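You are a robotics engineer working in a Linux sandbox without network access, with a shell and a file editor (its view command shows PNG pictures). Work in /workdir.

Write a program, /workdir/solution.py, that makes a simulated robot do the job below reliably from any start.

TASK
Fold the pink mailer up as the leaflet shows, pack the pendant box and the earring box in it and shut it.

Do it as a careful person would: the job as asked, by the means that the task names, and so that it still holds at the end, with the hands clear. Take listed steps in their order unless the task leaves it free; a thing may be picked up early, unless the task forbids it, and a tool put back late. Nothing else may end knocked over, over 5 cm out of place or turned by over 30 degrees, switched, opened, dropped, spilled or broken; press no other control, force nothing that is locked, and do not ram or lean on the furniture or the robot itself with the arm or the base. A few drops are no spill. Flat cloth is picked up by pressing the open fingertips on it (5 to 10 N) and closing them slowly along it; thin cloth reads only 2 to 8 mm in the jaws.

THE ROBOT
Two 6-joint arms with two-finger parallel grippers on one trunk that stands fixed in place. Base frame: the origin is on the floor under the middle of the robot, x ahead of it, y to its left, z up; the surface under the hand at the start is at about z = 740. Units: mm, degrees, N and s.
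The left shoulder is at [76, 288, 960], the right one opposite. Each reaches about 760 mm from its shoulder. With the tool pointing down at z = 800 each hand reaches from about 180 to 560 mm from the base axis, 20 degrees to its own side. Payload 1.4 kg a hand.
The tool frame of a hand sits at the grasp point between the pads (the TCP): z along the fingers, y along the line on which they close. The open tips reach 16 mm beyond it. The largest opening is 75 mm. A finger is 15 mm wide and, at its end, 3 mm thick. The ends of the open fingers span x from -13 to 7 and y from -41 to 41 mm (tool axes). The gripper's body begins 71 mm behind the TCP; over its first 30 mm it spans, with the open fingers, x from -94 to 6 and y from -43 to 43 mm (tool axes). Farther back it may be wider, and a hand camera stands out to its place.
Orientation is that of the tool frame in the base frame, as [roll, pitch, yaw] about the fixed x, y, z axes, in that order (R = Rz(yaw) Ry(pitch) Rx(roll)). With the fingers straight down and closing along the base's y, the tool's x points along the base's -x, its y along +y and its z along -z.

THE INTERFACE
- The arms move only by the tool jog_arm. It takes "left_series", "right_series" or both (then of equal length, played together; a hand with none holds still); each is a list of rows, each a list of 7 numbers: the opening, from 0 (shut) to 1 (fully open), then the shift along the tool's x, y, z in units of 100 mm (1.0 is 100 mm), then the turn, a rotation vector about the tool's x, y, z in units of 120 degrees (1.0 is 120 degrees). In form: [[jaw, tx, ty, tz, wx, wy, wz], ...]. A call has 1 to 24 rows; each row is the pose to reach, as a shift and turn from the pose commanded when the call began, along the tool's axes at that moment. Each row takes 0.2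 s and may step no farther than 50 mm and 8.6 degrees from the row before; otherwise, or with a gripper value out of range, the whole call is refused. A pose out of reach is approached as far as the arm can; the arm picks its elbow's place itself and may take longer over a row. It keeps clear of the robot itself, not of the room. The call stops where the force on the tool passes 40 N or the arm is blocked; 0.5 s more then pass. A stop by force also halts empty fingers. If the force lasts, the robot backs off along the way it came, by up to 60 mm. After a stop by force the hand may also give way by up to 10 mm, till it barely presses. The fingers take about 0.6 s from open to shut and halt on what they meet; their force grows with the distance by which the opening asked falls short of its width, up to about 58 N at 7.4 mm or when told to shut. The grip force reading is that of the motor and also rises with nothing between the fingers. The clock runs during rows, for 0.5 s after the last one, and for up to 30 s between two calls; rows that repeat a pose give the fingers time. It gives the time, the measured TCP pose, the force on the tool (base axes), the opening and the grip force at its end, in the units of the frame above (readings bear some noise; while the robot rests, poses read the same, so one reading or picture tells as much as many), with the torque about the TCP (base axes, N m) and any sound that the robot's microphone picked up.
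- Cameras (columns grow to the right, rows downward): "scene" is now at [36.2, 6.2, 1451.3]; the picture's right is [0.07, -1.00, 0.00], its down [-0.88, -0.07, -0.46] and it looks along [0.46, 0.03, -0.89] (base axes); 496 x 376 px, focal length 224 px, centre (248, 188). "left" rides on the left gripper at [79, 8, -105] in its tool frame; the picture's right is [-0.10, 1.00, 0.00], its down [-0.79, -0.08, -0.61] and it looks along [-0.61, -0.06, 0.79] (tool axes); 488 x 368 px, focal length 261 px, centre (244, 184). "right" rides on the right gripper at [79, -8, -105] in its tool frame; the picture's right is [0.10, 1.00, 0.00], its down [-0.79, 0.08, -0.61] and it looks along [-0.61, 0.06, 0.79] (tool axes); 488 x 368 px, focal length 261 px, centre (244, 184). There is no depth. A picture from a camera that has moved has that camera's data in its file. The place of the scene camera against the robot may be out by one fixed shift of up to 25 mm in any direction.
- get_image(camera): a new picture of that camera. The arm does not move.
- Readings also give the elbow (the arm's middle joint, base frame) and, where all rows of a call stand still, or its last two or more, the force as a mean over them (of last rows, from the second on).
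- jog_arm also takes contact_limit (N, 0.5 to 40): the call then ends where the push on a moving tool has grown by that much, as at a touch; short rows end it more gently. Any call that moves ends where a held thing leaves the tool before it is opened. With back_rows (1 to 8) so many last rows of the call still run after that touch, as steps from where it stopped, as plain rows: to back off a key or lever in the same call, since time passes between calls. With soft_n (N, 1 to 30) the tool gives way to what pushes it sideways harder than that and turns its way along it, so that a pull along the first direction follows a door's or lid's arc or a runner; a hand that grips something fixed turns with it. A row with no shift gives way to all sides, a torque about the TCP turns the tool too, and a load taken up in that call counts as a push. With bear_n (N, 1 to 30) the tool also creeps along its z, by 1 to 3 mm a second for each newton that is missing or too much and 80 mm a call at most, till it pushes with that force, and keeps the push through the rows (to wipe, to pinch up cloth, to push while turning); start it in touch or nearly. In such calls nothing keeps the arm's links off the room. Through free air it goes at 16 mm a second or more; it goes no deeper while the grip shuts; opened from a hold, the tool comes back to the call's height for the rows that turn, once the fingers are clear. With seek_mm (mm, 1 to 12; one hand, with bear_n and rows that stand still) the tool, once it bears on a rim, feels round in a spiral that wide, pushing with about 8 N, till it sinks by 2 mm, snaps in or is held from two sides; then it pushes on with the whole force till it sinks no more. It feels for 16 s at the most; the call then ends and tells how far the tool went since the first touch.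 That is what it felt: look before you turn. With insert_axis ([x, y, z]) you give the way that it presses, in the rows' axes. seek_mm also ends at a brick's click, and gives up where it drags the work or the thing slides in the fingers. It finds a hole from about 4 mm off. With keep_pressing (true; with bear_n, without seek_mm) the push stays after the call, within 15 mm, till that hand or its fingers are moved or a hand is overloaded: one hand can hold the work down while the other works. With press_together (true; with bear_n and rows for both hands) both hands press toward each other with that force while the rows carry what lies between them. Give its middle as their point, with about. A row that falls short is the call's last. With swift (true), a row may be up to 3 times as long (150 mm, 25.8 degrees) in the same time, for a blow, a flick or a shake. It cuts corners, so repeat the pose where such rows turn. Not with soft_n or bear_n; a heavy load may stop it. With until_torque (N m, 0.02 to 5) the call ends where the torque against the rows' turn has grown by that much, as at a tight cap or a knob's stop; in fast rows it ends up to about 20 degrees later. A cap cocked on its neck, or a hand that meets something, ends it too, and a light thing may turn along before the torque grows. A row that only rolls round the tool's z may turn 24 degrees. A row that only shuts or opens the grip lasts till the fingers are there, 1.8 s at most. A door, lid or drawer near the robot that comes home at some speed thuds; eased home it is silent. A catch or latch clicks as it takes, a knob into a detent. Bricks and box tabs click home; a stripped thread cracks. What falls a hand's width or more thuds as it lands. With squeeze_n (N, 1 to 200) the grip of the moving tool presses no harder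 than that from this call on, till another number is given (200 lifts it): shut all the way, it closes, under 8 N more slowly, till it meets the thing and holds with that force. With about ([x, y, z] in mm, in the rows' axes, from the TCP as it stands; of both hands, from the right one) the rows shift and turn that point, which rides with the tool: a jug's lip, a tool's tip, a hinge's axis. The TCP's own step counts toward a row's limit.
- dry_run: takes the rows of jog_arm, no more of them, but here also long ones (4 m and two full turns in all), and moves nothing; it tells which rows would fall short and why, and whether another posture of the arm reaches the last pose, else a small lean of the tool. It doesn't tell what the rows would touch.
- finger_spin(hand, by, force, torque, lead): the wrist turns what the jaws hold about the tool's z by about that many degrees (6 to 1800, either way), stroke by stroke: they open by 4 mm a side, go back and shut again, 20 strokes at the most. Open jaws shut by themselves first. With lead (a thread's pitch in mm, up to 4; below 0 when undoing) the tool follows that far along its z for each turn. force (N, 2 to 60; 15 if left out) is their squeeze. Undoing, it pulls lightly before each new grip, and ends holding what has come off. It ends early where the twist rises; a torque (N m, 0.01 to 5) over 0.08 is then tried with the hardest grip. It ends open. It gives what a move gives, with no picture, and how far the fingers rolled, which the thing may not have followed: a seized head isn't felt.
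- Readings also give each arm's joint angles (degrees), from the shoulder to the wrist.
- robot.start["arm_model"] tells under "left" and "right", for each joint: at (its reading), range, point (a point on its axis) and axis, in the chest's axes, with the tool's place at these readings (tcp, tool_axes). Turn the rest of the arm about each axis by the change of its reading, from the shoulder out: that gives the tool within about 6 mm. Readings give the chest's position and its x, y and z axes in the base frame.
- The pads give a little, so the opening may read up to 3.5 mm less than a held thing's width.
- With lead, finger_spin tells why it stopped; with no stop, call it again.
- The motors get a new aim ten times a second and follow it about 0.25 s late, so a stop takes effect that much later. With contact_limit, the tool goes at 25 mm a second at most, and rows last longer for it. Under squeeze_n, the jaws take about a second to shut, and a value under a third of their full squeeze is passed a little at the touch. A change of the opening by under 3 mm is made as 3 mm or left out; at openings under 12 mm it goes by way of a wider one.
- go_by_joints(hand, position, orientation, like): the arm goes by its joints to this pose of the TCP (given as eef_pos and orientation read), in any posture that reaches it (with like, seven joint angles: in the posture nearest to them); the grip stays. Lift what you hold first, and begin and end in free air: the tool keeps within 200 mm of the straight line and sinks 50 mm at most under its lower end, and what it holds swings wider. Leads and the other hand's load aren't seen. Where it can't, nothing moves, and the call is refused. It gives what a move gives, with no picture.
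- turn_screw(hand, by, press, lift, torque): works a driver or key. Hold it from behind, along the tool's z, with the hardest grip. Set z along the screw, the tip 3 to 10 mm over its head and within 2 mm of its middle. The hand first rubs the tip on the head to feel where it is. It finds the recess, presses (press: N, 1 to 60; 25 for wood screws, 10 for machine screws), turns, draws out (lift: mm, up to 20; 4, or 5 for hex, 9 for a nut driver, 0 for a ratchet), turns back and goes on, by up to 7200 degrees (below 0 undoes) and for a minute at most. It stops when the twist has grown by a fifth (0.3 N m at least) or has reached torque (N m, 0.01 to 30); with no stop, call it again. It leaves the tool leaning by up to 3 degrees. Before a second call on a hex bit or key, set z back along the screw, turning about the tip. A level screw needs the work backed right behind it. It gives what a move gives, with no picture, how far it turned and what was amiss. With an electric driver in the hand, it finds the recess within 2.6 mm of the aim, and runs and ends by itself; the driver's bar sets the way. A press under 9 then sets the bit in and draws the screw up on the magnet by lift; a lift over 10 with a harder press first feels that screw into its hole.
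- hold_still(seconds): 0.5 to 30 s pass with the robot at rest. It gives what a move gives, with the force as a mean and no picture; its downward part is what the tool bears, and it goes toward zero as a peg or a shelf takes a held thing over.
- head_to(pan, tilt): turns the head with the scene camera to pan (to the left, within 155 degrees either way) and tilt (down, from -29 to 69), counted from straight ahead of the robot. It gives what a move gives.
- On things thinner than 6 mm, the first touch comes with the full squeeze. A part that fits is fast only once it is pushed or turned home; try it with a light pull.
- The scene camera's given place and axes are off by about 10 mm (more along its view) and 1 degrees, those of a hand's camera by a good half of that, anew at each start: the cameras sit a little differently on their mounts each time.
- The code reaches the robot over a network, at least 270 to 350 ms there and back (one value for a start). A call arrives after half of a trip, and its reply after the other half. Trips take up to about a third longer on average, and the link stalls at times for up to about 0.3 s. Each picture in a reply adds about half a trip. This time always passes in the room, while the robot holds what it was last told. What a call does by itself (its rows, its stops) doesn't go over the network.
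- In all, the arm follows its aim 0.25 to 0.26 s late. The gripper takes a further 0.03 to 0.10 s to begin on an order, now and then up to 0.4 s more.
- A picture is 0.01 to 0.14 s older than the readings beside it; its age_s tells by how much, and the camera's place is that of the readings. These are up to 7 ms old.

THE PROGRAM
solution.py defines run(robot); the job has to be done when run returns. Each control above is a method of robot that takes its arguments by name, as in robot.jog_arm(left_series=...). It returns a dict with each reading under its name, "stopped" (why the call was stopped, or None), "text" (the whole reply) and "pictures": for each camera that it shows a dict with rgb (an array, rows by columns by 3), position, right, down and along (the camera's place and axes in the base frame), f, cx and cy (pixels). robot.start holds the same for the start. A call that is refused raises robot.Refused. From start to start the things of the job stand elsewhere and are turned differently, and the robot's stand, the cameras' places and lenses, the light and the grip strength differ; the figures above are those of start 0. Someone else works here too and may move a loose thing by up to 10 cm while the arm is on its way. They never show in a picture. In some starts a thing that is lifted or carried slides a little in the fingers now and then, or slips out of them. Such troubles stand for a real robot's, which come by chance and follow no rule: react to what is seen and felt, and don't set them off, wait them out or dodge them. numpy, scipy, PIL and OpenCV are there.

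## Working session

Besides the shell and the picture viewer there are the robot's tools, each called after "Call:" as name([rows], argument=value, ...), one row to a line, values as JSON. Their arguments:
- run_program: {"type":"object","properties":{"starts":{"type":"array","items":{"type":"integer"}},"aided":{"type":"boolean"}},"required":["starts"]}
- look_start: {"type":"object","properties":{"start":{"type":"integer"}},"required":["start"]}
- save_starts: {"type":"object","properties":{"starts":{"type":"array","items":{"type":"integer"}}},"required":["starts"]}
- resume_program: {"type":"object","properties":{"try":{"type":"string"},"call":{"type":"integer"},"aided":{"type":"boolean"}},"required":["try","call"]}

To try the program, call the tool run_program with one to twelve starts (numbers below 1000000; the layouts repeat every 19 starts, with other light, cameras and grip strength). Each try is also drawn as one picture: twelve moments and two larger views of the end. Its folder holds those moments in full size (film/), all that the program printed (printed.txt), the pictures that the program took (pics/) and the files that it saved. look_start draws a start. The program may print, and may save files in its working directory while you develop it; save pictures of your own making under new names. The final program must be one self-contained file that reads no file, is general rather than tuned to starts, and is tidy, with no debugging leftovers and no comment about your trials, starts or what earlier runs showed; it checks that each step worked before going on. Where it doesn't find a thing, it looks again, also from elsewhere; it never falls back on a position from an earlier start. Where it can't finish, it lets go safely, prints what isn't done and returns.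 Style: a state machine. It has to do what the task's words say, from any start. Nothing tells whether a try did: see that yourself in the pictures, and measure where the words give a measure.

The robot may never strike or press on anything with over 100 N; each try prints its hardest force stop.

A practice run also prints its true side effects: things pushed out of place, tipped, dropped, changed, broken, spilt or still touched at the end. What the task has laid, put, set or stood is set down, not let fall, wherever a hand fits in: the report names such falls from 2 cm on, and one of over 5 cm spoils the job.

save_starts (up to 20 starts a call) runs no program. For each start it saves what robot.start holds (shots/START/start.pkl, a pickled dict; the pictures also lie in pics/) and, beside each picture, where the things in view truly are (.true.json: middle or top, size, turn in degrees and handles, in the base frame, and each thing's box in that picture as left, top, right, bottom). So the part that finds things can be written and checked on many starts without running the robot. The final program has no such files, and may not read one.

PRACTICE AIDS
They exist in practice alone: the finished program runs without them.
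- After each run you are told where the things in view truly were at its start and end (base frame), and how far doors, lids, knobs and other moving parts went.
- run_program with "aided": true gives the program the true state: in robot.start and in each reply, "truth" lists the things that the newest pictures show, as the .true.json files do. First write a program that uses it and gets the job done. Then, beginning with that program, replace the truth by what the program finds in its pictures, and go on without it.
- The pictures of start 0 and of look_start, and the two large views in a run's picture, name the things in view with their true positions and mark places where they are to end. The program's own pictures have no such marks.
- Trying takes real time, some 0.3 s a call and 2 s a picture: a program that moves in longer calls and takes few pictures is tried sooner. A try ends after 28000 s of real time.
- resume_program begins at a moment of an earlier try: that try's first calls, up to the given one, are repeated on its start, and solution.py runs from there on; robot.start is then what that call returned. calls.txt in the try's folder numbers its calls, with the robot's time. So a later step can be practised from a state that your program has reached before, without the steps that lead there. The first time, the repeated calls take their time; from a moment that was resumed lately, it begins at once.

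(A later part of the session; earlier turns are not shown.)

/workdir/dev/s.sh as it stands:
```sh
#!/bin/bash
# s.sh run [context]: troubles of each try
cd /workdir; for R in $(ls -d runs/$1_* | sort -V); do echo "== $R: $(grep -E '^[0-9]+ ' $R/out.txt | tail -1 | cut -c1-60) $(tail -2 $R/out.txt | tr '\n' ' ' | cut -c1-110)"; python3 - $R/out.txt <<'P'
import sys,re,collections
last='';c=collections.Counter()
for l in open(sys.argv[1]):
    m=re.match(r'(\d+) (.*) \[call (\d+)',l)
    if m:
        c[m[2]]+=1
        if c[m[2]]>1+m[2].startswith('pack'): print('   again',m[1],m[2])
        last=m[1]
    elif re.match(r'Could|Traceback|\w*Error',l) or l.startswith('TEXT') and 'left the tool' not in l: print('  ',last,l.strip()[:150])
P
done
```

Call:
run_program(starts=[83,84,87,88,90,96,99,100,101,119], aided=true)

```text
start 83: the program ran to its end; ended at 1528 s after 622 calls; force stops 0; side effects: none; picture: runs/149_start83/film.png
truly, at the start (base frame, mm): pink mailer middle [290.0, 56.0, 741.0], turned -68.0 degrees; pendant box middle [389.0, -315.0, 757.0], turned -173.0 degrees; pink mailer inside top [293.0, 57.0, 743.0], turned -68.0 degrees; earring box middle [376.0, -210.0, 757.0], turned -173.0 degrees; order board middle [383.0, -265.0, 744.0], turned -173.0 degrees; pink mailer front wall middle [211.0, 24.0, 741.0], turned to 0.0 degrees (shut 90.0, open 0.0); pink mailer back wall middle [369.0, 88.0, 741.0], turned to -0.0 degrees (shut 90.0, open 0.0); pink mailer left outer wall middle [245.0, 167.0, 741.0], turned to -0.0 degrees (shut 90.0, open 0.0); pink mailer left front ear middle [171.0, 125.0, 741.0], turned to -0.0 degrees (shut 90.0, open 0.0); pink mailer right inner wall middle [360.0, -120.0, 741.0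], turned to 0.0 degrees (shut 90.0, open 0.0); pink mailer left back ear middle [327.0, 188.0, 741.0], turned to 0.0 degrees (shut 90.0, open 0.0); pink mailer left wall top middle [232.0, 199.0, 741.0], turned to 0.0 degrees (shut 90.0, open 0.0); pink mailer right outer wall middle [335.0, -55.0, 741.0], turned to -0.0 degrees (shut 90.0, open 0.0); pink mailer right front ear middle [252.0, -76.0, 741.0], turned to -0.0 degrees (shut 90.0, open 0.0); pink mailer right wall top middle [348.0, -88.0, 741.0], turned to 0.0 degrees (shut 90.0, open 0.0); pink mailer right back ear middle [408.0, -14.0, 741.0], turned to 0.0 degrees (shut 90.0, open 0.0)
truly, at the end (base frame, mm): order board middle [383.0, -265.0, 744.0], turned -173.0 degrees; pink mailer left wall top middle [428.0, 199.0, 805.0], turned to 83.3 degrees (shut 90.0, open 0.0); pink mailer left outer wall middle [428.0, 202.0, 773.0], turned to 89.6 degrees (shut 90.0, open 0.0); pink mailer left inner wall middle [428.0, 195.0, 774.0], turned to 96.0 degrees (shut 90.0, open 0.0); pink mailer left lid wing middle [430.0, 189.0, 779.0], turned to 95.4 degrees (shut 90.0, open 0.0); pink mailer lid middle [430.0, 114.0, 802.0], turned to 91.3 degrees (shut 90.0, open 0.0); pink mailer front wall middle [375.0, 113.0, 773.0], turned to 89.4 degrees (shut 90.0, open 0.0); pink mailer tuck flap middle [378.0, 113.0, 772.0], turned to 88.3 degrees (shut 90.0, open 0.0); pink mailer back wall middle [483.0, 115.0, 773.0], turned to 91.0 degrees (shut 90.0, open 0.0); pink mailer right wall top middle [430.0, 29.0, 805.0], turned to 87.8 degrees (shut 90.0, open 0.0); pink mailer right inner wall middle [430.0, 32.0, 774.0], turned to 92.1 degrees (shut 90.0, open 0.0); pink mailer right outer wall middle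 [430.0, 25.0, 773.0], turned to 89.6 degrees (shut 90.0, open 0.0)
truly, parts that move: pink mailer front wall turns from 90 (shut) to 0 (open) degrees: 0 at the start, 0 to 89.8 on the way, 89.4 at the end; pink mailer back wall turns from 90 (shut) to 0 (open) degrees: -0 at the start, -0.1 to 162 on the way, 91 at the end; pink mailer left outer wall turns from 90 (shut) to 0 (open) degrees: -0 at the start, -0 to 90.4 on the way, 89.6 at the end; pink mailer left front ear turns from 90 (shut) to 0 (open) degrees: -0 at the start, -1.5 to 166.7 on the way, 89.5 at the end; pink mailer right inner wall turns from 90 (shut) to 0 (open) degrees: 0 at the start, 0 to 109.4 on the way, 92.1 at the end; pink mailer left back ear turns from 90 (shut) to 0 (open) degrees: 0 at the start, -76.7 to 169.5 on the way, 89.5 at the end; pink mailer left wall top turns from 90 (shut) to 0 (open) degrees: 0 at the start, -0.1 to 99.2 on the way, 83.3 at the end; pink mailer right outer wall turns from 90 (shut) to 0 (open) degrees: -0 at the start, -0.8 to 90.4 on the way, 89.6 at the end

start 84: the program ran to its end; ended at 1479 s after 622 calls; force stops 0; side effects: none; picture: runs/149_start84/film.png
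truly, at the start (base frame, mm): pink mailer middle [382.0, 155.0, 741.0], turned -53.0 degrees; pendant box middle [494.0, -193.0, 757.0], turned -119.0 degrees; pink mailer inside top [385.0, 158.0, 743.0], turned -53.0 degrees; earring box middle [403.0, -142.0, 757.0], turned -119.0 degrees; pink mailer front wall middle [314.0, 104.0, 741.0], turned to 0.0 degrees (shut 90.0, open 0.0); pink mailer left front ear middle [249.0, 192.0, 741.0], turned to -0.0 degrees (shut 90.0, open 0.0); pink mailer left outer wall middle [310.0, 251.0, 741.0], turned to -0.0 degrees (shut 90.0, open 0.0); pink mailer right front ear middle [380.0, 18.0, 741.0], turned to -0.0 degrees (shut 90.0, open 0.0); pink mailer left wall top middle [289.0, 279.0, 741.0], turned to 0.0 degrees (shut 90.0, open 0.0); pink mailer right outer wall middle [454.0, 59.0, 741.0], turned to -0.0 degrees (shut 90.0, open 0.0); pink mailer back wall middle [450.0, 207.0, 741.0], turned to -0.0 degrees (shut 90.0, open 0.0); pink mailer left back ear middle [384.0, 293.0, 741.0], turned to 0.0 degrees (shut 90.0, open 0.0); pink mailer left inner wall middle [268.0, 306.0, 741.0], turned to 0.0 degrees (shut 90.0, open 0.0); pink mailer right wall top middle [475.0, 31.0, 741.0], turned to 0.0 degrees (shut 90.0, open 0.0); pink mailer right back ear middle [514.0, 119.0, 741.0], turned to 0.0 degrees (shut 90.0, open 0.0); pink mailer right inner wall middle [495.0, 4.0, 741.0], turned to 0.0 degrees (shut 90.0, open 0.0)
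truly, at the end (base frame, mm): pink mailer left wall top middle [426.0, 198.0, 805.0], turned to 83.5 degrees (shut 90.0, open 0.0); pink mailer left outer wall middle [426.0, 202.0, 773.0], turned to 89.6 degrees (shut 90.0, open 0.0); pink mailer left inner wall middle [426.0, 195.0, 774.0], turned to 95.8 degrees (shut 90.0, open 0.0); pink mailer left lid wing middle [427.0, 188.0, 779.0], turned to 94.5 degrees (shut 90.0, open 0.0); order board middle [450.0, -169.0, 744.0], turned -119.0 degrees; pink mailer lid middle [427.0, 113.0, 802.0], turned to 91.3 degrees (shut 90.0, open 0.0); pink mailer front wall middle [372.0, 113.0, 773.0], turned to 89.4 degrees (shut 90.0, open 0.0); pink mailer tuck flap middle [375.0, 113.0, 772.0], turned to 88.3 degrees (shut 90.0, open 0.0); pink mailer back wall middle [480.0, 114.0, 773.0], turned to 91.0 degrees (shut 90.0, open 0.0); pink mailer right wall top middle [428.0, 28.0, 805.0], turned to 86.9 degrees (shut 90.0, open 0.0); pink mailer right inner wall middle [428.0, 31.0, 774.0], turned to 93.3 degrees (shut 90.0, open 0.0); pink mailer right outer wall middle [428.0, 25.0, 773.0], turned to 89.6 degrees (shut 90.0, open 0.0)
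truly, parts that move: pink mailer front wall turns from 90 (shut) to 0 (open) degrees: 0 at the start, 0 to 89.8 on the way, 89.4 at the end; pink mailer left front ear turns from 90 (shut) to 0 (open) degrees: -0 at the start, -1.5 to 165.1 on the way, 89.5 at the end; pink mailer left outer wall turns from 90 (shut) to 0 (open) degrees: -0 at the start, -0 to 90.4 on the way, 89.6 at the end; pink mailer right front ear turns from 90 (shut) to 0 (open) degrees: -0 at the start, -0 to 163.7 on the way, 89.5 at the end; pink mailer left wall top turns from 90 (shut) to 0 (open) degrees: 0 at the start, -0.1 to 99.1 on the way, 83.5 at the end; pink mailer right outer wall turns from 90 (shut) to 0 (open) degrees: -0 at the start, -0.8 to 90.4 on the way, 89.6 at the end; pink mailer back wall turns from 90 (shut) to 0 (open) degrees: -0 at the start, -0.1 to 162.4 on the way, 91 at the end; pink mailer left back ear turns from 90 (shut) to 0 (open) degrees: 0 at the start, -78.3 to 167.9 on the way, 89.5 at the end

start 87: the program ran to its end; ended at 1438 s after 609 calls; force stops 0; side effects: none; picture: runs/149_start87/film.png
truly, at the start (base frame, mm): pink mailer middle [300.0, 146.0, 741.0], turned -86.0 degrees; pendant box middle [386.0, -269.0, 757.0], turned 70.0 degrees; pink mailer inside top [304.0, 146.0, 743.0], turned -86.0 degrees; earring box middle [485.0, -305.0, 757.0], turned 70.0 degrees; pink mailer right front ear middle [225.0, 31.0, 741.0], turned to -0.0 degrees (shut 90.0, open 0.0); pink mailer front wall middle [215.0, 139.0, 741.0], turned to 0.0 degrees (shut 90.0, open 0.0); pink mailer right outer wall middle [310.0, 26.0, 741.0], turned to -0.0 degrees (shut 90.0, open 0.0); pink mailer right wall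 top middle [312.0, -9.0, 741.0], turned to 0.0 degrees (shut 90.0, open 0.0); pink mailer right inner wall middle [315.0, -43.0, 741.0], turned to 0.0 degrees (shut 90.0, open 0.0); pink mailer right back ear middle [393.0, 44.0, 741.0], turned to 0.0 degrees (shut 90.0, open 0.0); pink mailer back wall middle [386.0, 152.0, 741.0], turned to -0.0 degrees (shut 90.0, open 0.0); pink mailer left front ear middle [208.0, 248.0, 741.0], turned to -0.0 degrees (shut 90.0, open 0.0); pink mailer left outer wall middle [291.0, 265.0, 741.0], turned to -0.0 degrees (shut 90.0, open 0.0); pink mailer left back ear middle [376.0, 261.0, 741.0], turned to 0.0 degrees (shut 90.0, open 0.0); pink mailer left wall top middle [288.0, 300.0, 741.0], turned to 0.0 degrees (shut 90.0, open 0.0); pink mailer right lid wing middle [477.0, 59.0, 741.0], turned to 0.0 degrees (shut 90.0, open 0.0)
truly, at the end (base frame, mm): order board middle [433.0, -286.0, 744.0], turned 70.0 degrees; pink mailer left wall top middle [411.0, 210.0, 805.0], turned to 82.5 degrees (shut 90.0, open 0.0); pink mailer left outer wall middle [411.0, 213.0, 773.0], turned to 89.6 degrees (shut 90.0, open 0.0); pink mailer left inner wall middle [411.0, 206.0, 774.0], turned to 96.8 degrees (shut 90.0, open 0.0); pink mailer left lid wing middle [412.0, 200.0, 779.0], turned to 95.3 degrees (shut 90.0, open 0.0); pink mailer lid middle [412.0, 125.0, 802.0], turned to 91.4 degrees (shut 90.0, open 0.0); pink mailer front wall middle [357.0, 125.0, 773.0], turned to 89.4 degrees (shut 90.0, open 0.0); pink mailer tuck flap middle [360.0, 125.0, 772.0], turned to 88.2 degrees (shut 90.0, open 0.0); pink mailer back wall middle [465.0, 125.0, 773.0], turned to 91.0 degrees (shut 90.0, open 0.0); pink mailer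 right wall top middle [412.0, 40.0, 805.0], turned to 86.6 degrees (shut 90.0, open 0.0); pink mailer right inner wall middle [412.0, 44.0, 774.0], turned to 92.8 degrees (shut 90.0, open 0.0); pink mailer right outer wall middle [412.0, 36.0, 773.0], turned to 89.6 degrees (shut 90.0, open 0.0)
truly, parts that move: pink mailer right front ear turns from 90 (shut) to 0 (open) degrees: -0 at the start, -0 to 163 on the way, 89.5 at the end; pink mailer front wall turns from 90 (shut) to 0 (open) degrees: 0 at the start, 0 to 89.7 on the way, 89.4 at the end; pink mailer right outer wall turns from 90 (shut) to 0 (open) degrees: -0 at the start, -0.6 to 90.4 on the way, 89.6 at the end; pink mailer right wall top turns from 90 (shut) to 0 (open) degrees: 0 at the start, -0.7 to 98.9 on the way, 86.6 at the end; pink mailer right inner wall turns from 90 (shut) to 0 (open) degrees: 0 at the start, 0 to 107.6 on the way, 92.8 at the end; pink mailer right back ear turns from 90 (shut) to 0 (open) degrees: 0 at the start, -78.4 to 157.3 on the way, 89.5 at the end; pink mailer back wall turns from 90 (shut) to 0 (open) degrees: -0 at the start, -0.1 to 162.5 on the way, 91 at the end; pink mailer left front ear turns from 90 (shut) to 0 (open) degrees: -0 at the start, -1.5 to 167.6 on the way, 89.5 at the end

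start 88: the program ran to its end; ended at 1094 s after 440 calls; force stops 0; side effects: none; picture: runs/149_start88/film.png
truly, at the start (base frame, mm): pink mailer middle [290.0, 248.0, 741.0], turned -66.0 degrees; pendant box middle [371.0, -163.0, 757.0], turned -172.0 degrees; pink mailer inside top [293.0, 249.0, 743.0], turned -66.0 degrees; earring box middle [357.0, -59.0, 757.0], turned -172.0 degrees; pink mailer left outer wall middle [242.0, 358.0, 741.0], turned to -0.0 degrees (shut 90.0, open 0.0); pink mailer back wall middle [368.0, 282.0, 741.0], turned to -0.0 degrees (shut 90.0, open 0.0); pink mailer left back ear middle [323.0, 381.0, 741.0], turned to 0.0 degrees (shut 90.0, open 0.0); pink mailer left wall top middle [228.0, 390.0, 741.0], turned to 0.0 degrees (shut 90.0, open 0.0); pink mailer front wall middle [212.0, 214.0, 741.0], turned to 0.0 degrees (shut 90.0, open 0.0); pink mailer left inner wall middle [214.0, 421.0, 741.0], turned to 0.0 degrees (shut 90.0, open 0.0); pink mailer left lid wing middle [405.0, 407.0, 741.0], turned to 0.0 degrees (shut 90.0, open 0.0); pink mailer lid middle [445.0, 316.0, 741.0], turned to -0.0 degrees (shut 90.0, open 0.0); pink mailer right back ear middle [410.0, 182.0, 741.0], turned to 0.0 degrees (shut 90.0, open 0.0); pink mailer right outer wall middle [338.0, 138.0, 741.0], turned to -0.0 degrees (shut 90.0, open 0.0); pink mailer right front ear middle [256.0, 114.0, 741.0], turned to -0.0 degrees (shut 90.0, open 0.0); pink mailer right wall top middle [352.0, 106.0, 741.0], turned to 0.0 degrees (shut 90.0, open 0.0)
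truly, at the end (base frame, mm): pink mailer middle [450.0, 259.0, 741.0], turned -94.0 degrees; pendant box middle [371.0, -163.0, 757.0], turned -172.0 degrees; pink mailer inside top [454.0, 259.0, 743.0], turned -94.0 degrees; earring box middle [357.0, -59.0, 757.0], turned -172.0 degrees; pink mailer tuck flap middle [517.0, 254.0, 937.0], turned to 0.2 degrees (shut 90.0, open 0.0); pink mailer right lid wing middle [505.0, 155.0, 857.0], turned to 0.2 degrees (shut 90.0, open 0.0); pink mailer lid middle [512.0, 255.0, 857.0], turned to 0.6 degrees (shut 90.0, open 0.0); pink mailer right inner wall middle [440.0, 107.0, 818.0], turned to 1.2 degrees (shut 90.0, open 0.0); pink mailer right front ear middle [390.0, 176.0, 780.0], turned to 84.7 degrees (shut 90.0, open 0.0); pink mailer right wall top middle [441.0, 123.0, 788.0], turned to 17.0 degrees (shut 90.0, open 0.0); pink mailer front wall middle [377.0, 264.0, 766.0], turned to 51.4 degrees (shut 90.0, open 0.0); pink mailer left lid wing middle [511.0, 354.0, 857.0], turned to 17.2 degrees (shut 90.0, open 0.0); pink mailer right back ear middle [477.0, 168.0, 773.0], turned to 81.5 degrees (shut 90.0, open 0.0); pink mailer right outer wall middle [442.0, 148.0, 763.0], turned to 43.2 degrees (shut 90.0, open 0.0); pink mailer back wall middle [506.0, 255.0, 773.0], turned to 85.8 degrees (shut 90.0, open 0.0); pink mailer left front ear middle [384.0, 372.0, 765.0], turned to -0.9 degrees (shut 90.0, open 0.0)
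truly, parts that move: pink mailer left outer wall turns from 90 (shut) to 0 (open) degrees: -0 at the start, -0 to 2.4 on the way, 0 at the end; pink mailer back wall turns from 90 (shut) to 0 (open) degrees: -0 at the start, -0.1 to 161.5 on the way, 85.8 at the end; pink mailer left back ear turns from 90 (shut) to 0 (open) degrees: 0 at the start, -74.9 to 0.2 on the way, -32.7 at the end; pink mailer left wall top turns from 90 (shut) to 0 (open) degrees: 0 at the start, -0.1 to 0 on the way, -0 at the end; pink mailer front wall turns from 90 (shut) to 0 (open) degrees: 0 at the start, 0 to 89.5 on the way, 51.4 at the end; pink mailer left inner wall turns from 90 (shut) to 0 (open) degrees: 0 at the start, -0.1 to 0 on the way, -0 at the end; pink mailer left lid wing turns from 90 (shut) to 0 (open) degrees: 0 at the start, 0 to 44 on the way, 17.2 at the end; pink mailer lid turns from 90 (shut) to 0 (open) degrees: -0 at the start, -0.5 to 6.2 on the way, 0.6 at the end

start 90: the program ran to its end; ended at 1597 s after 678 calls; force stops 0; side effects: none; picture: runs/149_start90/film.png
truly, at the start (base frame, mm): pink mailer middle [287.0, 137.0, 741.0], turned -75.0 degrees; pendant box middle [486.0, -256.0, 757.0], turned -97.0 degrees; pink mailer inside top [291.0, 138.0, 743.0], turned -75.0 degrees; earring box middle [382.0, -243.0, 757.0], turned -97.0 degrees; pink mailer back wall middle [370.0, 160.0, 741.0], turned to -0.0 degrees (shut 90.0, open 0.0); pink mailer right outer wall middle [318.0, 22.0, 741.0], turned to -0.0 degrees (shut 90.0, open 0.0); pink mailer right back ear middle [396.0, 54.0, 741.0], turned to 0.0 degrees (shut 90.0, open 0.0); pink mailer front wall middle [205.0, 115.0, 741.0], turned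 to 0.0 degrees (shut 90.0, open 0.0); pink mailer right wall top middle [327.0, -12.0, 741.0], turned to 0.0 degrees (shut 90.0, open 0.0); pink mailer right front ear middle [234.0, 11.0, 741.0], turned to -0.0 degrees (shut 90.0, open 0.0); pink mailer left outer wall middle [256.0, 253.0, 741.0], turned to -0.0 degrees (shut 90.0, open 0.0); pink mailer left back ear middle [340.0, 264.0, 741.0], turned to 0.0 degrees (shut 90.0, open 0.0); pink mailer lid middle [451.0, 182.0, 741.0], turned to -0.0 degrees (shut 90.0, open 0.0); pink mailer right lid wing middle [477.0, 85.0, 741.0], turned to 0.0 degrees (shut 90.0, open 0.0); pink mailer left front ear middle [177.0, 221.0, 741.0], turned to -0.0 degrees (shut 90.0, open 0.0); pink mailer right inner wall middle [336.0, -45.0, 741.0], turned to 0.0 degrees (shut 90.0, open 0.0)
truly, at the end (base frame, mm): pink mailer left wall top middle [434.0, 200.0, 805.0], turned to 84.4 degrees (shut 90.0, open 0.0); order board middle [437.0, -250.0, 744.0], turned -97.0 degrees; pink mailer left outer wall middle [434.0, 204.0, 773.0], turned to 89.6 degrees (shut 90.0, open 0.0); pink mailer left lid wing middle [436.0, 190.0, 779.0], turned to 96.6 degrees (shut 90.0, open 0.0); pink mailer lid middle [435.0, 115.0, 802.0], turned to 91.4 degrees (shut 90.0, open 0.0); pink mailer front wall middle [380.0, 115.0, 773.0], turned to 89.4 degrees (shut 90.0, open 0.0); pink mailer right wall top middle [435.0, 30.0, 804.0], turned to 91.1 degrees (shut 90.0, open 0.0); pink mailer right inner wall middle [435.0, 34.0, 773.0], turned to 88.3 degrees (shut 90.0, open 0.0); pink mailer right outer wall middle [435.0, 27.0, 773.0], turned to 89.6 degrees (shut 90.0, open 0.0)
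truly, parts that move: pink mailer back wall turns from 90 (shut) to 0 (open) degrees: -0 at the start, -0.1 to 162.4 on the way, 91 at the end; pink mailer right outer wall turns from 90 (shut) to 0 (open) degrees: -0 at the start, -0.8 to 90.4 on the way, 89.6 at the end; pink mailer right back ear turns from 90 (shut) to 0 (open) degrees: 0 at the start, -78.1 to 155.9 on the way, 90 at the end; pink mailer front wall turns from 90 (shut) to 0 (open) degrees: 0 at the start, 0 to 90.7 on the way, 89.4 at the end; pink mailer right wall top turns from 90 (shut) to 0 (open) degrees: 0 at the start, -0.6 to 98.4 on the way, 91.1 at the end; pink mailer right front ear turns from 90 (shut) to 0 (open) degrees: -0 at the start, -0 to 166.4 on the way, 89.5 at the end; pink mailer left outer wall turns from 90 (shut) to 0 (open) degrees: -0 at the start, -0 to 90.4 on the way, 89.6 at the end; pink mailer left back ear turns from 90 (shut) to 0 (open) degrees: 0 at the start, -78.1 to 169.9 on the way, 89.5 at the end

start 96: the program ran to its end; ended at 1527 s after 649 calls; force stops 0; side effects: none; picture: runs/149_start96/film.png
truly, at the start (base frame, mm): pink mailer middle [397.0, 191.0, 741.0], turned -118.0 degrees; pendant box middle [495.0, -201.0, 757.0], turned 164.0 degrees; pink mailer inside top [400.0, 190.0, 743.0], turned -118.0 degrees; earring box middle [525.0, -100.0, 757.0], turned 164.0 degrees; pink mailer front wall middle [322.0, 232.0, 741.0], turned to 0.0 degrees (shut 90.0, open 0.0); pink mailer right front ear middle [271.0, 136.0, 741.0], turned to -0.0 degrees (shut 90.0, open 0.0); pink mailer left front ear middle [374.0, 327.0, 741.0], turned to -0.0 degrees (shut 90.0, open 0.0); pink mailer right outer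 wall middle [340.0, 86.0, 741.0], turned to -0.0 degrees (shut 90.0, open 0.0); pink mailer left outer wall middle [454.0, 297.0, 741.0], turned to -0.0 degrees (shut 90.0, open 0.0); pink mailer back wall middle [472.0, 151.0, 741.0], turned to -0.0 degrees (shut 90.0, open 0.0); pink mailer right wall top middle [323.0, 55.0, 741.0], turned to 0.0 degrees (shut 90.0, open 0.0); pink mailer right back ear middle [419.0, 56.0, 741.0], turned to 0.0 degrees (shut 90.0, open 0.0); pink mailer left wall top middle [470.0, 328.0, 741.0], turned to 0.0 degrees (shut 90.0, open 0.0); pink mailer right inner wall middle [307.0, 25.0, 741.0], turned to 0.0 degrees (shut 90.0, open 0.0); pink mailer left back ear middle [523.0, 247.0, 741.0], turned to 0.0 degrees (shut 90.0, open 0.0); pink mailer left inner wall middle [487.0, 358.0, 741.0], turned to 0.0 degrees (shut 90.0, open 0.0)
truly, at the end (base frame, mm): pink mailer left wall top middle [424.0, 200.0, 805.0], turned to 83.0 degrees (shut 90.0, open 0.0); pink mailer left outer wall middle [424.0, 203.0, 773.0], turned to 89.6 degrees (shut 90.0, open 0.0); pink mailer left inner wall middle [424.0, 196.0, 774.0], turned to 96.3 degrees (shut 90.0, open 0.0); pink mailer left lid wing middle [425.0, 189.0, 779.0], turned to 95.1 degrees (shut 90.0, open 0.0); pink mailer lid middle [424.0, 114.0, 802.0], turned to 91.4 degrees (shut 90.0, open 0.0); pink mailer front wall middle [369.0, 115.0, 773.0], turned to 89.4 degrees (shut 90.0, open 0.0); pink mailer tuck flap middle [372.0, 115.0, 772.0], turned to 88.2 degrees (shut 90.0, open 0.0); pink mailer back wall middle [477.0, 114.0, 773.0], turned to 91.0 degrees (shut 90.0, open 0.0); order board middle [509.0, -153.0, 744.0], turned 164.0 degrees; pink mailer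 right wall top middle [422.0, 29.0, 805.0], turned to 89.4 degrees (shut 90.0, open 0.0); pink mailer right inner wall middle [422.0, 33.0, 774.0], turned to 90.0 degrees (shut 90.0, open 0.0); pink mailer right outer wall middle [422.0, 26.0, 773.0], turned to 89.6 degrees (shut 90.0, open 0.0)
truly, parts that move: pink mailer front wall turns from 90 (shut) to 0 (open) degrees: 0 at the start, 0 to 89.7 on the way, 89.4 at the end; pink mailer right front ear turns from 90 (shut) to 0 (open) degrees: -0 at the start, -0 to 166.1 on the way, 89.5 at the end; pink mailer left front ear turns from 90 (shut) to 0 (open) degrees: -0 at the start, -1.5 to 168.2 on the way, 89.5 at the end; pink mailer right outer wall turns from 90 (shut) to 0 (open) degrees: -0 at the start, -0.7 to 90.4 on the way, 89.6 at the end; pink mailer left outer wall turns from 90 (shut) to 0 (open) degrees: -0 at the start, -0 to 90.4 on the way, 89.6 at the end; pink mailer back wall turns from 90 (shut) to 0 (open) degrees: -0 at the start, -0.1 to 162.6 on the way, 91 at the end; pink mailer right wall top turns from 90 (shut) to 0 (open) degrees: 0 at the start, -0.7 to 98.6 on the way, 89.4 at the end; pink mailer right back ear turns from 90 (shut) to 0 (open) degrees: 0 at the start, -78.5 to 157.5 on the way, 89.5 at the end

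start 99: the program ran to its end; ended at 1536 s after 628 calls; force stops 0; side effects: none; picture: runs/149_start99/film.png
truly, at the start (base frame, mm): pink mailer middle [424.0, -25.0, 741.0], turned -105.0 degrees; pendant box middle [517.0, -282.0, 757.0], turned -56.0 degrees; pink mailer inside top [428.0, -26.0, 743.0], turned -105.0 degrees; earring box middle [430.0, -341.0, 757.0], turned -56.0 degrees; pink mailer right inner wall middle [376.0, -208.0, 741.0], turned to 0.0 degrees (shut 90.0, open 0.0); pink mailer right wall top middle [384.0, -175.0, 741.0], turned to 0.0 degrees (shut 90.0, open 0.0); pink mailer right outer wall middle [393.0, -141.0, 741.0], turned to -0.0 degrees (shut 90.0, open 0.0); pink mailer right front ear middle [315.0, -109.0, 741.0], turned to -0.0 degrees (shut 90.0, open 0.0); order board middle [476.0, -310.0, 744.0], turned -56.0 degrees; pink mailer right back ear middle [477.0, -152.0, 741.0], turned to 0.0 degrees (shut 90.0, open 0.0); pink mailer front wall middle [341.0, -3.0, 741.0], turned to 0.0 degrees (shut 90.0, open 0.0); pink mailer left inner wall middle [472.0, 158.0, 741.0], turned to 0.0 degrees (shut 90.0, open 0.0); pink mailer left front ear middle [370.0, 101.0, 741.0], turned to -0.0 degrees (shut 90.0, open 0.0); pink mailer right lid wing middle [562.0, -165.0, 741.0], turned to 0.0 degrees (shut 90.0, open 0.0); pink mailer left wall top middle [463.0, 125.0, 741.0], turned to 0.0 degrees (shut 90.0, open 0.0); pink mailer back wall middle [507.0, -47.0, 741.0], turned to -0.0 degrees (shut 90.0, open 0.0)
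truly, at the end (base frame, mm): order board middle [476.0, -310.0, 744.0], turned -56.0 degrees; pink mailer left wall top middle [427.0, 196.0, 805.0], turned to 84.0 degrees (shut 90.0, open 0.0); pink mailer left outer wall middle [427.0, 199.0, 773.0], turned to 89.6 degrees (shut 90.0, open 0.0); pink mailer left inner wall middle [428.0, 192.0, 774.0], turned to 95.3 degrees (shut 90.0, open 0.0); pink mailer left lid wing middle [429.0, 185.0, 779.0], turned to 95.9 degrees (shut 90.0, open 0.0); pink mailer lid middle [431.0, 111.0, 802.0], turned to 91.3 degrees (shut 90.0, open 0.0); pink mailer front wall middle [376.0, 108.0, 773.0], turned to 89.4 degrees (shut 90.0, open 0.0); pink mailer tuck flap middle [379.0, 109.0, 772.0], turned to 88.3 degrees (shut 90.0, open 0.0); pink mailer back wall middle [484.0, 113.0, 773.0], turned to 91.0 degrees (shut 90.0, open 0.0); pink mailer right wall top middle [434.0, 25.0, 804.0], turned to 93.3 degrees (shut 90.0, open 0.0); pink mailer right inner wall middle [434.0, 29.0, 773.0], turned to 86.0 degrees (shut 90.0, open 0.0); pink mailer right outer wall middle [434.0, 22.0, 773.0], turned to 89.6 degrees (shut 90.0, open 0.0)
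truly, parts that move: pink mailer right inner wall turns from 90 (shut) to 0 (open) degrees: 0 at the start, 0 to 111.5 on the way, 86 at the end; pink mailer right wall top turns from 90 (shut) to 0 (open) degrees: 0 at the start, -0.6 to 98.7 on the way, 93.3 at the end; pink mailer right outer wall turns from 90 (shut) to 0 (open) degrees: -0 at the start, -0.6 to 90.4 on the way, 89.6 at the end; pink mailer right front ear turns from 90 (shut) to 0 (open) degrees: -0 at the start, -0 to 164.6 on the way, 90 at the end; pink mailer right back ear turns from 90 (shut) to 0 (open) degrees: 0 at the start, -77.6 to 155.6 on the way, 90 at the end; pink mailer front wall turns from 90 (shut) to 0 (open) degrees: 0 at the start, 0 to 89.8 on the way, 89.4 at the end; pink mailer left inner wall turns from 90 (shut) to 0 (open) degrees: 0 at the start, 0 to 101.6 on the way, 95.3 at the end; pink mailer left front ear turns from 90 (shut) to 0 (open) degrees: -0 at the start, -1.5 to 168.6 on the way, 89.5 at the end

start 100: the program ran to its end; ended at 1483 s after 601 calls; force stops 0; side effects: none; picture: runs/149_start100/film.png
truly, at the start (base frame, mm): pink mailer middle [367.0, 188.0, 741.0], turned -124.0 degrees; pendant box middle [294.0, -219.0, 757.0], turned 175.0 degrees; pink mailer inside top [370.0, 186.0, 743.0], turned -124.0 degrees; earring box middle [304.0, -114.0, 757.0], turned 175.0 degrees; pink mailer left outer wall middle [434.0, 288.0, 741.0], turned to -0.0 degrees (shut 90.0, open 0.0); pink mailer left front ear middle [357.0, 325.0, 741.0], turned to -0.0 degrees (shut 90.0, open 0.0); pink mailer front wall middle [296.0, 235.0, 741.0], turned to 0.0 degrees (shut 90.0, open 0.0); pink mailer left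 wall top middle [453.0, 317.0, 741.0], turned to 0.0 degrees (shut 90.0, open 0.0); pink mailer left back ear middle [497.0, 232.0, 741.0], turned to 0.0 degrees (shut 90.0, open 0.0); pink mailer back wall middle [438.0, 141.0, 741.0], turned to -0.0 degrees (shut 90.0, open 0.0); pink mailer left inner wall middle [472.0, 345.0, 741.0], turned to 0.0 degrees (shut 90.0, open 0.0); pink mailer right front ear middle [237.0, 144.0, 741.0], turned to -0.0 degrees (shut 90.0, open 0.0); pink mailer right outer wall middle [300.0, 88.0, 741.0], turned to -0.0 degrees (shut 90.0, open 0.0); pink mailer left lid wing middle [564.0, 177.0, 741.0], turned to 0.0 degrees (shut 90.0, open 0.0); pink mailer right back ear middle [377.0, 51.0, 741.0], turned to 0.0 degrees (shut 90.0, open 0.0); pink mailer lid middle [508.0, 94.0, 741.0], turned to -0.0 degrees (shut 90.0, open 0.0)
truly, at the end (base frame, mm): pink mailer left wall top middle [434.0, 197.0, 805.0], turned to 84.0 degrees (shut 90.0, open 0.0); pink mailer left outer wall middle [434.0, 200.0, 773.0], turned to 89.6 degrees (shut 90.0, open 0.0); pink mailer left inner wall middle [434.0, 193.0, 774.0], turned to 95.3 degrees (shut 90.0, open 0.0); pink mailer left lid wing middle [435.0, 187.0, 779.0], turned to 94.2 degrees (shut 90.0, open 0.0); order board middle [299.0, -169.0, 744.0], turned 175.0 degrees; pink mailer lid middle [435.0, 112.0, 802.0], turned to 91.3 degrees (shut 90.0, open 0.0); pink mailer front wall middle [380.0, 111.0, 773.0], turned to 89.3 degrees (shut 90.0, open 0.0); pink mailer tuck flap middle [383.0, 111.0, 772.0], turned to 88.3 degrees (shut 90.0, open 0.0); pink mailer back wall middle [488.0, 112.0, 773.0], turned to 91.0 degrees (shut 90.0, open 0.0); pink mailer right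 wall top middle [435.0, 26.0, 805.0], turned to 86.6 degrees (shut 90.0, open 0.0); pink mailer right inner wall middle [435.0, 30.0, 774.0], turned to 92.8 degrees (shut 90.0, open 0.0); pink mailer right outer wall middle [435.0, 23.0, 773.0], turned to 89.6 degrees (shut 90.0, open 0.0)
truly, parts that move: pink mailer left outer wall turns from 90 (shut) to 0 (open) degrees: -0 at the start, -0 to 90.4 on the way, 89.6 at the end; pink mailer left front ear turns from 90 (shut) to 0 (open) degrees: -0 at the start, -1.5 to 168.7 on the way, 89.5 at the end; pink mailer front wall turns from 90 (shut) to 0 (open) degrees: 0 at the start, 0 to 89.8 on the way, 89.3 at the end; pink mailer left wall top turns from 90 (shut) to 0 (open) degrees: 0 at the start, 0 to 99.1 on the way, 84 at the end; pink mailer left back ear turns from 90 (shut) to 0 (open) degrees: 0 at the start, -75.6 to 170.5 on the way, 89.5 at the end; pink mailer back wall turns from 90 (shut) to 0 (open) degrees: -0 at the start, -0.1 to 161.7 on the way, 91 at the end; pink mailer left inner wall turns from 90 (shut) to 0 (open) degrees: 0 at the start, -0.1 to 108 on the way, 95.3 at the end; pink mailer right front ear turns from 90 (shut) to 0 (open) degrees: -0 at the start, -0 to 164.8 on the way, 89.5 at the end

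start 101: the program ran to its end; ended at 1570 s after 668 calls; force stops 0; side effects: none; picture: runs/149_start101/film.png
truly, at the start (base frame, mm): pink mailer middle [495.0, 218.0, 741.0], turned -101.0 degrees; pendant box middle [577.0, -188.0, 757.0], turned 157.0 degrees; pink mailer inside top [498.0, 217.0, 743.0], turned -101.0 degrees; earring box middle [618.0, -91.0, 757.0], turned 157.0 degrees; pink mailer left front ear middle [432.0, 340.0, 741.0], turned to -0.0 degrees (shut 90.0, open 0.0); pink mailer left inner wall middle [529.0, 404.0, 741.0], turned to 0.0 degrees (shut 90.0, open 0.0); pink mailer front wall middle [411.0, 234.0, 741.0], turned to 0.0 degrees (shut 90.0, open 0.0); pink mailer left wall top middle [523.0, 370.0, 741.0], turned to 0.0 degrees (shut 90.0, open 0.0); pink mailer left outer wall middle [517.0, 336.0, 741.0], turned to -0.0 degrees (shut 90.0, open 0.0)
truly, at the end (base frame, mm): pink mailer left wall top middle [422.0, 200.0, 805.0], turned to 82.7 degrees (shut 90.0, open 0.0); pink mailer left front ear middle [391.0, 199.0, 772.0], turned to 89.5 degrees (shut 90.0, open 0.0); pink mailer left outer wall middle [422.0, 204.0, 773.0], turned to 89.6 degrees (shut 90.0, open 0.0); pink mailer left inner wall middle [422.0, 197.0, 774.0], turned to 96.6 degrees (shut 90.0, open 0.0); pink mailer left lid wing middle [423.0, 190.0, 779.0], turned to 95.6 degrees (shut 90.0, open 0.0); pink mailer lid middle [426.0, 115.0, 802.0], turned to 91.3 degrees (shut 90.0, open 0.0); pink mailer front wall middle [371.0, 113.0, 773.0], turned to 89.4 degrees (shut 90.0, open 0.0); pink mailer tuck flap middle [374.0, 113.0, 772.0], turned to 88.2 degrees (shut 90.0, open 0.0); pink mailer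 back wall middle [479.0, 117.0, 773.0], turned to 91.0 degrees (shut 90.0, open 0.0); pink mailer right wall top middle [429.0, 30.0, 805.0], turned to 83.9 degrees (shut 90.0, open 0.0); pink mailer right inner wall middle [428.0, 34.0, 774.0], turned to 95.4 degrees (shut 90.0, open 0.0); pink mailer right outer wall middle [429.0, 27.0, 773.0], turned to 89.6 degrees (shut 90.0, open 0.0); order board middle [597.0, -142.0, 744.0], turned 157.0 degrees
truly, parts that move: pink mailer left front ear turns from 90 (shut) to 0 (open) degrees: -0 at the start, -1.5 to 163.3 on the way, 89.5 at the end; pink mailer left inner wall turns from 90 (shut) to 0 (open) degrees: 0 at the start, -0.1 to 109.4 on the way, 96.6 at the end; pink mailer front wall turns from 90 (shut) to 0 (open) degrees: 0 at the start, -0.4 to 89.7 on the way, 89.4 at the end; pink mailer left wall top turns from 90 (shut) to 0 (open) degrees: 0 at the start, 0 to 99.2 on the way, 82.7 at the end; pink mailer left outer wall turns from 90 (shut) to 0 (open) degrees: -0 at the start, -0 to 90.4 on the way, 89.6 at the end; pink mailer left back ear turns from 90 (shut) to 0 (open) degrees: 0 at the start, -77.8 to 169.6 on the way, 89.5 at the end; pink mailer right front ear turns from 90 (shut) to 0 (open) degrees: -0 at the start, -0 to 162.3 on the way, 89.5 at the end; pink mailer back wall turns from 90 (shut) to 0 (open) degrees: -0 at the start, -0.1 to 162.3 on the way, 91 at the end

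start 119: the program ran to its end; ended at 1573 s after 675 calls; force stops 0; side effects: none; picture: runs/149_start119/film.png
truly, at the start (base frame, mm): pink mailer middle [367.0, 188.0, 741.0], turned -124.0 degrees; pendant box middle [294.0, -219.0, 757.0], turned 175.0 degrees; pink mailer inside top [370.0, 186.0, 743.0], turned -124.0 degrees; earring box middle [304.0, -114.0, 757.0], turned 175.0 degrees; order board middle [299.0, -169.0, 744.0], turned 175.0 degrees; pink mailer right inner wall middle [262.0, 31.0, 741.0], turned to 0.0 degrees (shut 90.0, open 0.0); pink mailer right front ear middle [237.0, 144.0, 741.0], turned to -0.0 degrees (shut 90.0, open 0.0); pink mailer front wall middle [296.0, 235.0, 741.0], turned to 0.0 degrees (shut 90.0, open 0.0); pink mailer right outer wall middle [300.0, 88.0, 741.0], turned to -0.0 degrees (shut 90.0, open 0.0); pink mailer right wall top middle [281.0, 59.0, 741.0], turned to 0.0 degrees (shut 90.0, open 0.0); pink mailer right back ear middle [377.0, 51.0, 741.0], turned to 0.0 degrees (shut 90.0, open 0.0); pink mailer back wall middle [438.0, 141.0, 741.0], turned to -0.0 degrees (shut 90.0, open 0.0); pink mailer left front ear middle [357.0, 325.0, 741.0], turned to -0.0 degrees (shut 90.0, open 0.0); pink mailer right lid wing middle [453.0, 11.0, 741.0], turned to 0.0 degrees (shut 90.0, open 0.0); pink mailer left outer wall middle [434.0, 288.0, 741.0], turned to -0.0 degrees (shut 90.0, open 0.0); pink mailer left back ear middle [497.0, 232.0, 741.0], turned to 0.0 degrees (shut 90.0, open 0.0)
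truly, at the end (base frame, mm): pink mailer left wall top middle [430.0, 196.0, 805.0], turned to 82.5 degrees (shut 90.0, open 0.0); pink mailer left outer wall middle [430.0, 199.0, 773.0], turned to 89.6 degrees (shut 90.0, open 0.0); pink mailer left inner wall middle [430.0, 192.0, 774.0], turned to 96.8 degrees (shut 90.0, open 0.0); pink mailer left lid wing middle [432.0, 185.0, 779.0], turned to 96.2 degrees (shut 90.0, open 0.0); order board middle [299.0, -169.0, 744.0], turned 175.0 degrees; pink mailer lid middle [432.0, 111.0, 802.0], turned to 91.4 degrees (shut 90.0, open 0.0); pink mailer front wall middle [377.0, 110.0, 773.0], turned to 89.4 degrees (shut 90.0, open 0.0); pink mailer tuck flap middle [380.0, 110.0, 772.0], turned to 88.2 degrees (shut 90.0, open 0.0); pink mailer back wall middle [485.0, 111.0, 773.0], turned to 91.0 degrees (shut 90.0, open 0.0); pink mailer right wall top middle [432.0, 26.0, 805.0], turned to 85.2 degrees (shut 90.0, open 0.0); pink mailer right inner wall middle [432.0, 29.0, 774.0], turned to 94.9 degrees (shut 90.0, open 0.0); pink mailer right outer wall middle [432.0, 22.0, 773.0], turned to 89.6 degrees (shut 90.0, open 0.0)
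truly, parts that move: pink mailer right inner wall turns from 90 (shut) to 0 (open) degrees: 0 at the start, 0 to 111.2 on the way, 94.9 at the end; pink mailer right front ear turns from 90 (shut) to 0 (open) degrees: -0 at the start, -0 to 165.3 on the way, 89.5 at the end; pink mailer front wall turns from 90 (shut) to 0 (open) degrees: 0 at the start, 0 to 89.8 on the way, 89.4 at the end; pink mailer right outer wall turns from 90 (shut) to 0 (open) degrees: -0 at the start, -1 to 90.4 on the way, 89.6 at the end; pink mailer right wall top turns from 90 (shut) to 0 (open) degrees: 0 at the start, -0.6 to 98.6 on the way, 85.2 at the end; pink mailer right back ear turns from 90 (shut) to 0 (open) degrees: 0 at the start, -73.1 to 155.6 on the way, 90 at the end; pink mailer back wall turns from 90 (shut) to 0 (open) degrees: -0 at the start, -0.1 to 161.1 on the way, 91 at the end; pink mailer left front ear turns from 90 (shut) to 0 (open) degrees: -0 at the start, -1.4 to 166.4 on the way, 89.5 at the end
```

```bash
cd /workdir && bash dev/s.sh 149 2>&1 | cut -c1-220 | head -50; echo; grep -n "" runs/149_start88/out.txt | sed -n '20,200p' | cut -c1-210
```

```text
== runs/149_start83: 38 stand clear [call 621 t 1523 cpu 101] The mailer is folded, packed and shut. END cpu 100 wall 1135 calls 622 
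== runs/149_start84: 39 stand clear [call 621 t 1473 cpu 100] The mailer is folded, packed and shut. END cpu 99 wall 1100 calls 622 
== runs/149_start87: 38 stand clear [call 608 t 1433 cpu 98] The mailer is folded, packed and shut. END cpu 98 wall 1102 calls 609 
== runs/149_start88: 26 clasp the front wall [call 440 t 1093 cpu 109] STOPPED END cpu 108 wall 796 calls 440 
   again 16 clasp the front wall
   again 17 loosen the left hand's slipped hold
   again 18 clasp the front wall
   20 Could not roll the right wall: the right hand has no room for its stroke.
   again 21 roll the right wall
   21 Could not roll the right wall: the right hand has no room for its stroke.
   again 22 roll the right wall
   22 Could not roll the right wall: the right hand has no room for its stroke.
   again 23 clasp the front wall
   again 24 roll the right wall
   24 Could not roll the right wall: the right hand has no room for its stroke.
   again 25 loosen the left hand's slipped hold
   25 Could not see how the mailer stands: the mailer does not look as expected.
   again 26 clasp the front wall
== runs/149_start90: 43 stand clear [call 677 t 1592 cpu 103] The mailer is folded, packed and shut. END cpu 102 wall 1177 calls 678 
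   again 35 hold the left wall
   35 TEXT 588 stopped in row 6 (left hand): the arm was blocked; the commanded pose []
   35 Could not hold the left wall: an arm stopped: stopped in row 6 (left hand): the arm was blocked; the commanded pose is now the measured one.
   again 37 move the mailer to work on the lid
   again 38 hold the right rim
== runs/149_start96: 40 stand clear [call 648 t 1522 cpu 101] The mailer is folded, packed and shut. END cpu 101 wall 1129 calls 649 
   again 4 hook the left lid wing
== runs/149_start99: 42 stand clear [call 627 t 1531 cpu 103] The mailer is folded, packed and shut. END cpu 102 wall 1144 calls 628 
   28 Could not put the earring box in: the earring box lies 21 mm off in the jaws.
   again 31 put the earring box in
   again 32 pack the earring box
== runs/149_start100: 38 stand clear [call 600 t 1478 cpu 101] The mailer is folded, packed and shut. END cpu 101 wall 1130 calls 601 
== runs/149_start101: 40 stand clear [call 667 t 1565 cpu 100] The mailer is folded, packed and shut. END cpu 99 wall 1155 calls 668 
   again 4 hook the left lid wing
== runs/149_start119: 42 stand clear [call 674 t 1568 cpu 105] The mailer is folded, packed and shut. END cpu 105 wall 1148 calls 675 
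   again 4 hook the left lid wing
   29 Could not pack the earring box: the earring box is not in the jaws.
   again 32 pack the earring box

20:look 0.000/47 0.000/33 at [362. 254. -3.] off [-0.8 0.4 -0.1] bw=63 lw=22 rfe=16
21:8 lift the front wall [call 209 t 514 cpu 48]
22:pin at [-5. 45.]
23:grip r 2.6
24:look 0.000/57 0.000/70 at [361. 257. -5.] off [-0.9 2.1 -0.1] fw=43 bw=62 lw=22 rfe=22
25:9 crease the back wall [call 236 t 574 cpu 51]
26:pin at [ 10. -143.]
27:look 0.000/59 0.000/61 at [346. 255. 2.] off [1.8 0.3 0.2] fw=43(39) bw=98 lbe=-39 lw=18 rfe=22(19) rbe=-39
28:10 move the mailer to work on the right wall [call 263 t 656 cpu 58]
29:look 0.000/103 at [394. 248. -0.] off [2.1 0.2 0.3] fw=38 bw=95 lbe=-39 lw=18 rfe=22(19) rbe=-38
30:11 clasp the front wall [call 283 t 703 cpu 60]
31:plan l cost [27 24]
32:grip l 2.4
33:look 0.000/44 0.000/72 at [385. 252. 1.] off [-0.5 2.8 -0. ] fw=89 bw=91 lbe=-39 lw=18 rfe=22(19) rbe=-40
34:12 fold the right back ear in [call 295 t 734 cpu 61]
35:hold off left clasp [8.8 -2.6 0.1]
36:glance 0.001/45 at [384. 254. 1.] off [-0.7 4.4 -0.1]
37:lag -2.8
38:hold off left clasp [8.9 -4.3 0.1]
39:look 0.000/92 0.000/39 at [387. 252. 1.] off [1.5 3.1 -0.2] fw=90 bw=82 lbe=-40 lw=19 rfe=22(19) rbe=85(81)
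40:13 fold the right front ear in [call 306 t 767 cpu 64]
41:hold off left clasp [6.6 -2.9 0.1]
42:lag -2.9
43:hold off left clasp [8.5 -2.8 -0.1]
44:look 0.000/100 0.003/91 at [387. 251. 1.] off [1.9 2. -0.1] fw=91 bw=81 L=3(0) lbe=-40 lw=18 rfe=90(85) rbe=86(81)
45:14 set the back wall upright [call 320 t 801 cpu 67]
46:hold off left clasp [6.3 -1.8 -0.1]
47:plan r cost [33 7]
48:glance 0.000/56 at [385. 253. 1.] off [-0.5 4.1 -0.1]
49:lag 1.3
50:hold off left clasp [8.4 -3.9 -0.1]
51:look 0.000/76 0.000/59 at [382. 251. 0.] off [-1.3 3.2 -0.1] fw=90 bw=92 lbe=-40 lw=16 rfe=90(85) rbe=86(81)
52:15 loosen the left hand's slipped hold [call 331 t 832 cpu 68]
53:hold off left clasp [9.9 -3. -0. ]
54:look 0.000/56 0.002/77 at [410. 250. -5.] off [-0.7 0.7 -0. ] fw=52 bw=90 lbe=-35 lw=16 rfe=90(85) rbe=86(81)
55:16 clasp the front wall [call 339 t 852 cpu 70]
56:plan l cost [38 37]
57:grip l 2.4
58:look 0.000/57 0.000/41 at [401. 255. -3.] off [-2.5 4.1 0.1] fw=89 bw=89 lbe=-35 lw=17 rfe=90(85) rbe=86(81)
59:17 loosen the left hand's slipped hold [call 351 t 879 cpu 71]
60:hold off left clasp [10.5 -3.6 -0. ]
61:look 0.000/58 0.000/56 at [422. 250. -4.] off [-0.9 0.8 -0.2] fw=52 bw=90 lbe=-35 lw=17 rfe=86 rbe=82
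62:18 clasp the front wall [call 359 t 898 cpu 73]
63:plan l cost [36 35]
64:grip l 2.4
65:look 0.000/56 0.000/33 at [415. 254. -2.] off [-0. 3.1 -0.2] fw=88 bw=89 lbe=-33 lw=16 rfe=86 rbe=82
66:19 raise the right wall [call 371 t 928 cpu 74]
67:hold off left clasp [7.7 -2.7 -0. ]
68:glance 0.000/62 at [416. 255. -3.] off [0.8 3.5 -0.4]
69:hold off left clasp [13.3 -1.6 -0.7]
70:look 0.000/55 0.000/70 at [425. 255. -2.] off [2.7 3.3 0.2] fw=87 bw=86 lbe=-35 lw=17 rfe=84 rbe=86(83) row=46 rwt=11(17) riw=9(1)
71:20 roll the right wall [call 387 t 962 cpu 77]
72:plan r cost [ 0 0 3 999 999 999 999 999 999]
73:!! ['latch', 'roll_side_wall', 'best', 'accept', 'accept']
74:Could not roll the right wall: the right hand has no room for its stroke.
75:relocate 0.000/30 at [425. 255. -2.] off [2.7 3.2 0.1]
76:look 0.000/70 0.000/57 at [425. 256. -2.] off [2.1 3.7 0. ] fw=88 bw=85 lbe=-35 lw=18 rfe=84 rbe=87(83) row=47 rwt=10(17) riw=9(1)
77:21 roll the right wall [call 392 t 970 cpu 81]
78:hold off left clasp [4.9 -2.7 -0.6]
79:plan r cost [ 0 0 3 999 999 999 999 999 999]
80:!! ['latch', 'roll_side_wall', 'best', 'accept', 'accept']
81:Could not roll the right wall: the right hand has no room for its stroke.
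82:relocate 0.000/43 at [425. 256. -2.] off [2.1 3.6 0.1]
83:hold off left clasp [4.9 -2.7 -0.6]
84:look 0.000/57 0.000/71 at [425. 256. -2.] off [2.1 3.7 0.2] fw=87 bw=85 L=2 lbe=-35 lw=18 rfe=84 rbe=87(83) row=47 rwt=10(17) riw=9(1)
85:22 roll the right wall [call 397 t 981 cpu 87]
86:hold off left clasp [5. -2.6 -0.6]
87:plan r cost [ 0 0 3 999 999 999 999 999 999]
88:!! ['latch', 'roll_side_wall', 'best', 'accept', 'accept']
89:Could not roll the right wall: the right hand has no room for its stroke.
90:relocate 0.037/77 at [425. 256. -2.] off [-3.7 1.7 1.9]
91:look 0.000/55 0.000/84 at [430. 256. -4.] off [1.9 2.7 0. ] fw=51 bw=86 lbe=-33 lw=18 rfe=85 rbe=82 row=44 rwt=10(17) riw=10(1)
92:23 clasp the front wall [call 407 t 1011 cpu 92]
93:plan l cost [38 37]
94:grip l 2.4
95:look 0.001/48 0.000/36 at [421. 258. -3.] off [-0. 2.6 -0.2] fw=89 bw=86 lbe=-32 lw=17 rfe=85 rbe=82 row=44 rwt=10(17) riw=9(1)
96:24 roll the right wall [call 420 t 1049 cpu 94]
97:hold off left clasp [9. -2.5 0.1]
98:plan r cost [ 0 0 2 999 999 999 999 999 999]
99:!! ['latch', 'roll_side_wall', 'best', 'accept', 'accept']
100:Could not roll the right wall: the right hand has no room for its stroke.
101:relocate 0.000/48 at [421. 258. -3.] off [0. 2.6 -0.2]
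102:hold off left clasp [9. -2.5 0.1]
103:look 0.000/31 0.000/20 at [422. 259. -3.] off [0.5 3.5 -0.1] fw=89 bw=86 lbe=-32 lw=17 rfe=85 rbe=82 row=41 rwt=12 riw=14(1)
104:25 loosen the left hand's slipped hold [call 425 t 1058 cpu 99]
105:hold off left clasp [9.2 -4.4 0.1]
106:look 0.027/78 0.076/56 at [426. 259. -3.] off [-14.4 2.3 -0.3] fw=64(51) bw=83(86) lbe=-32 lw=17 rfe=85 rbe=82 row=41 rwt=12 riw=14
107:!! ['inspect', 'look', 'look']
108:Could not see how the mailer stands: the mailer does not look as expected.
109:relocate 0.010/70 at [426. 259. -3.] off [-14.4 2.3 -0.3]
110:look 0.000/102 0.000/87 0.000/80 at [440. 257. -3.] off [-0.8 1.1 0.1] fw=52 bw=86 tf=5(0) lbe=-33 lw=17 rfe=85 rbe=81 row=44 rwt=6(17) riw=12(1)
111:26 clasp the front wall [call 440 t 1093 cpu 109]
112:STOPPED
113:END cpu 108 wall 796 calls 440
```

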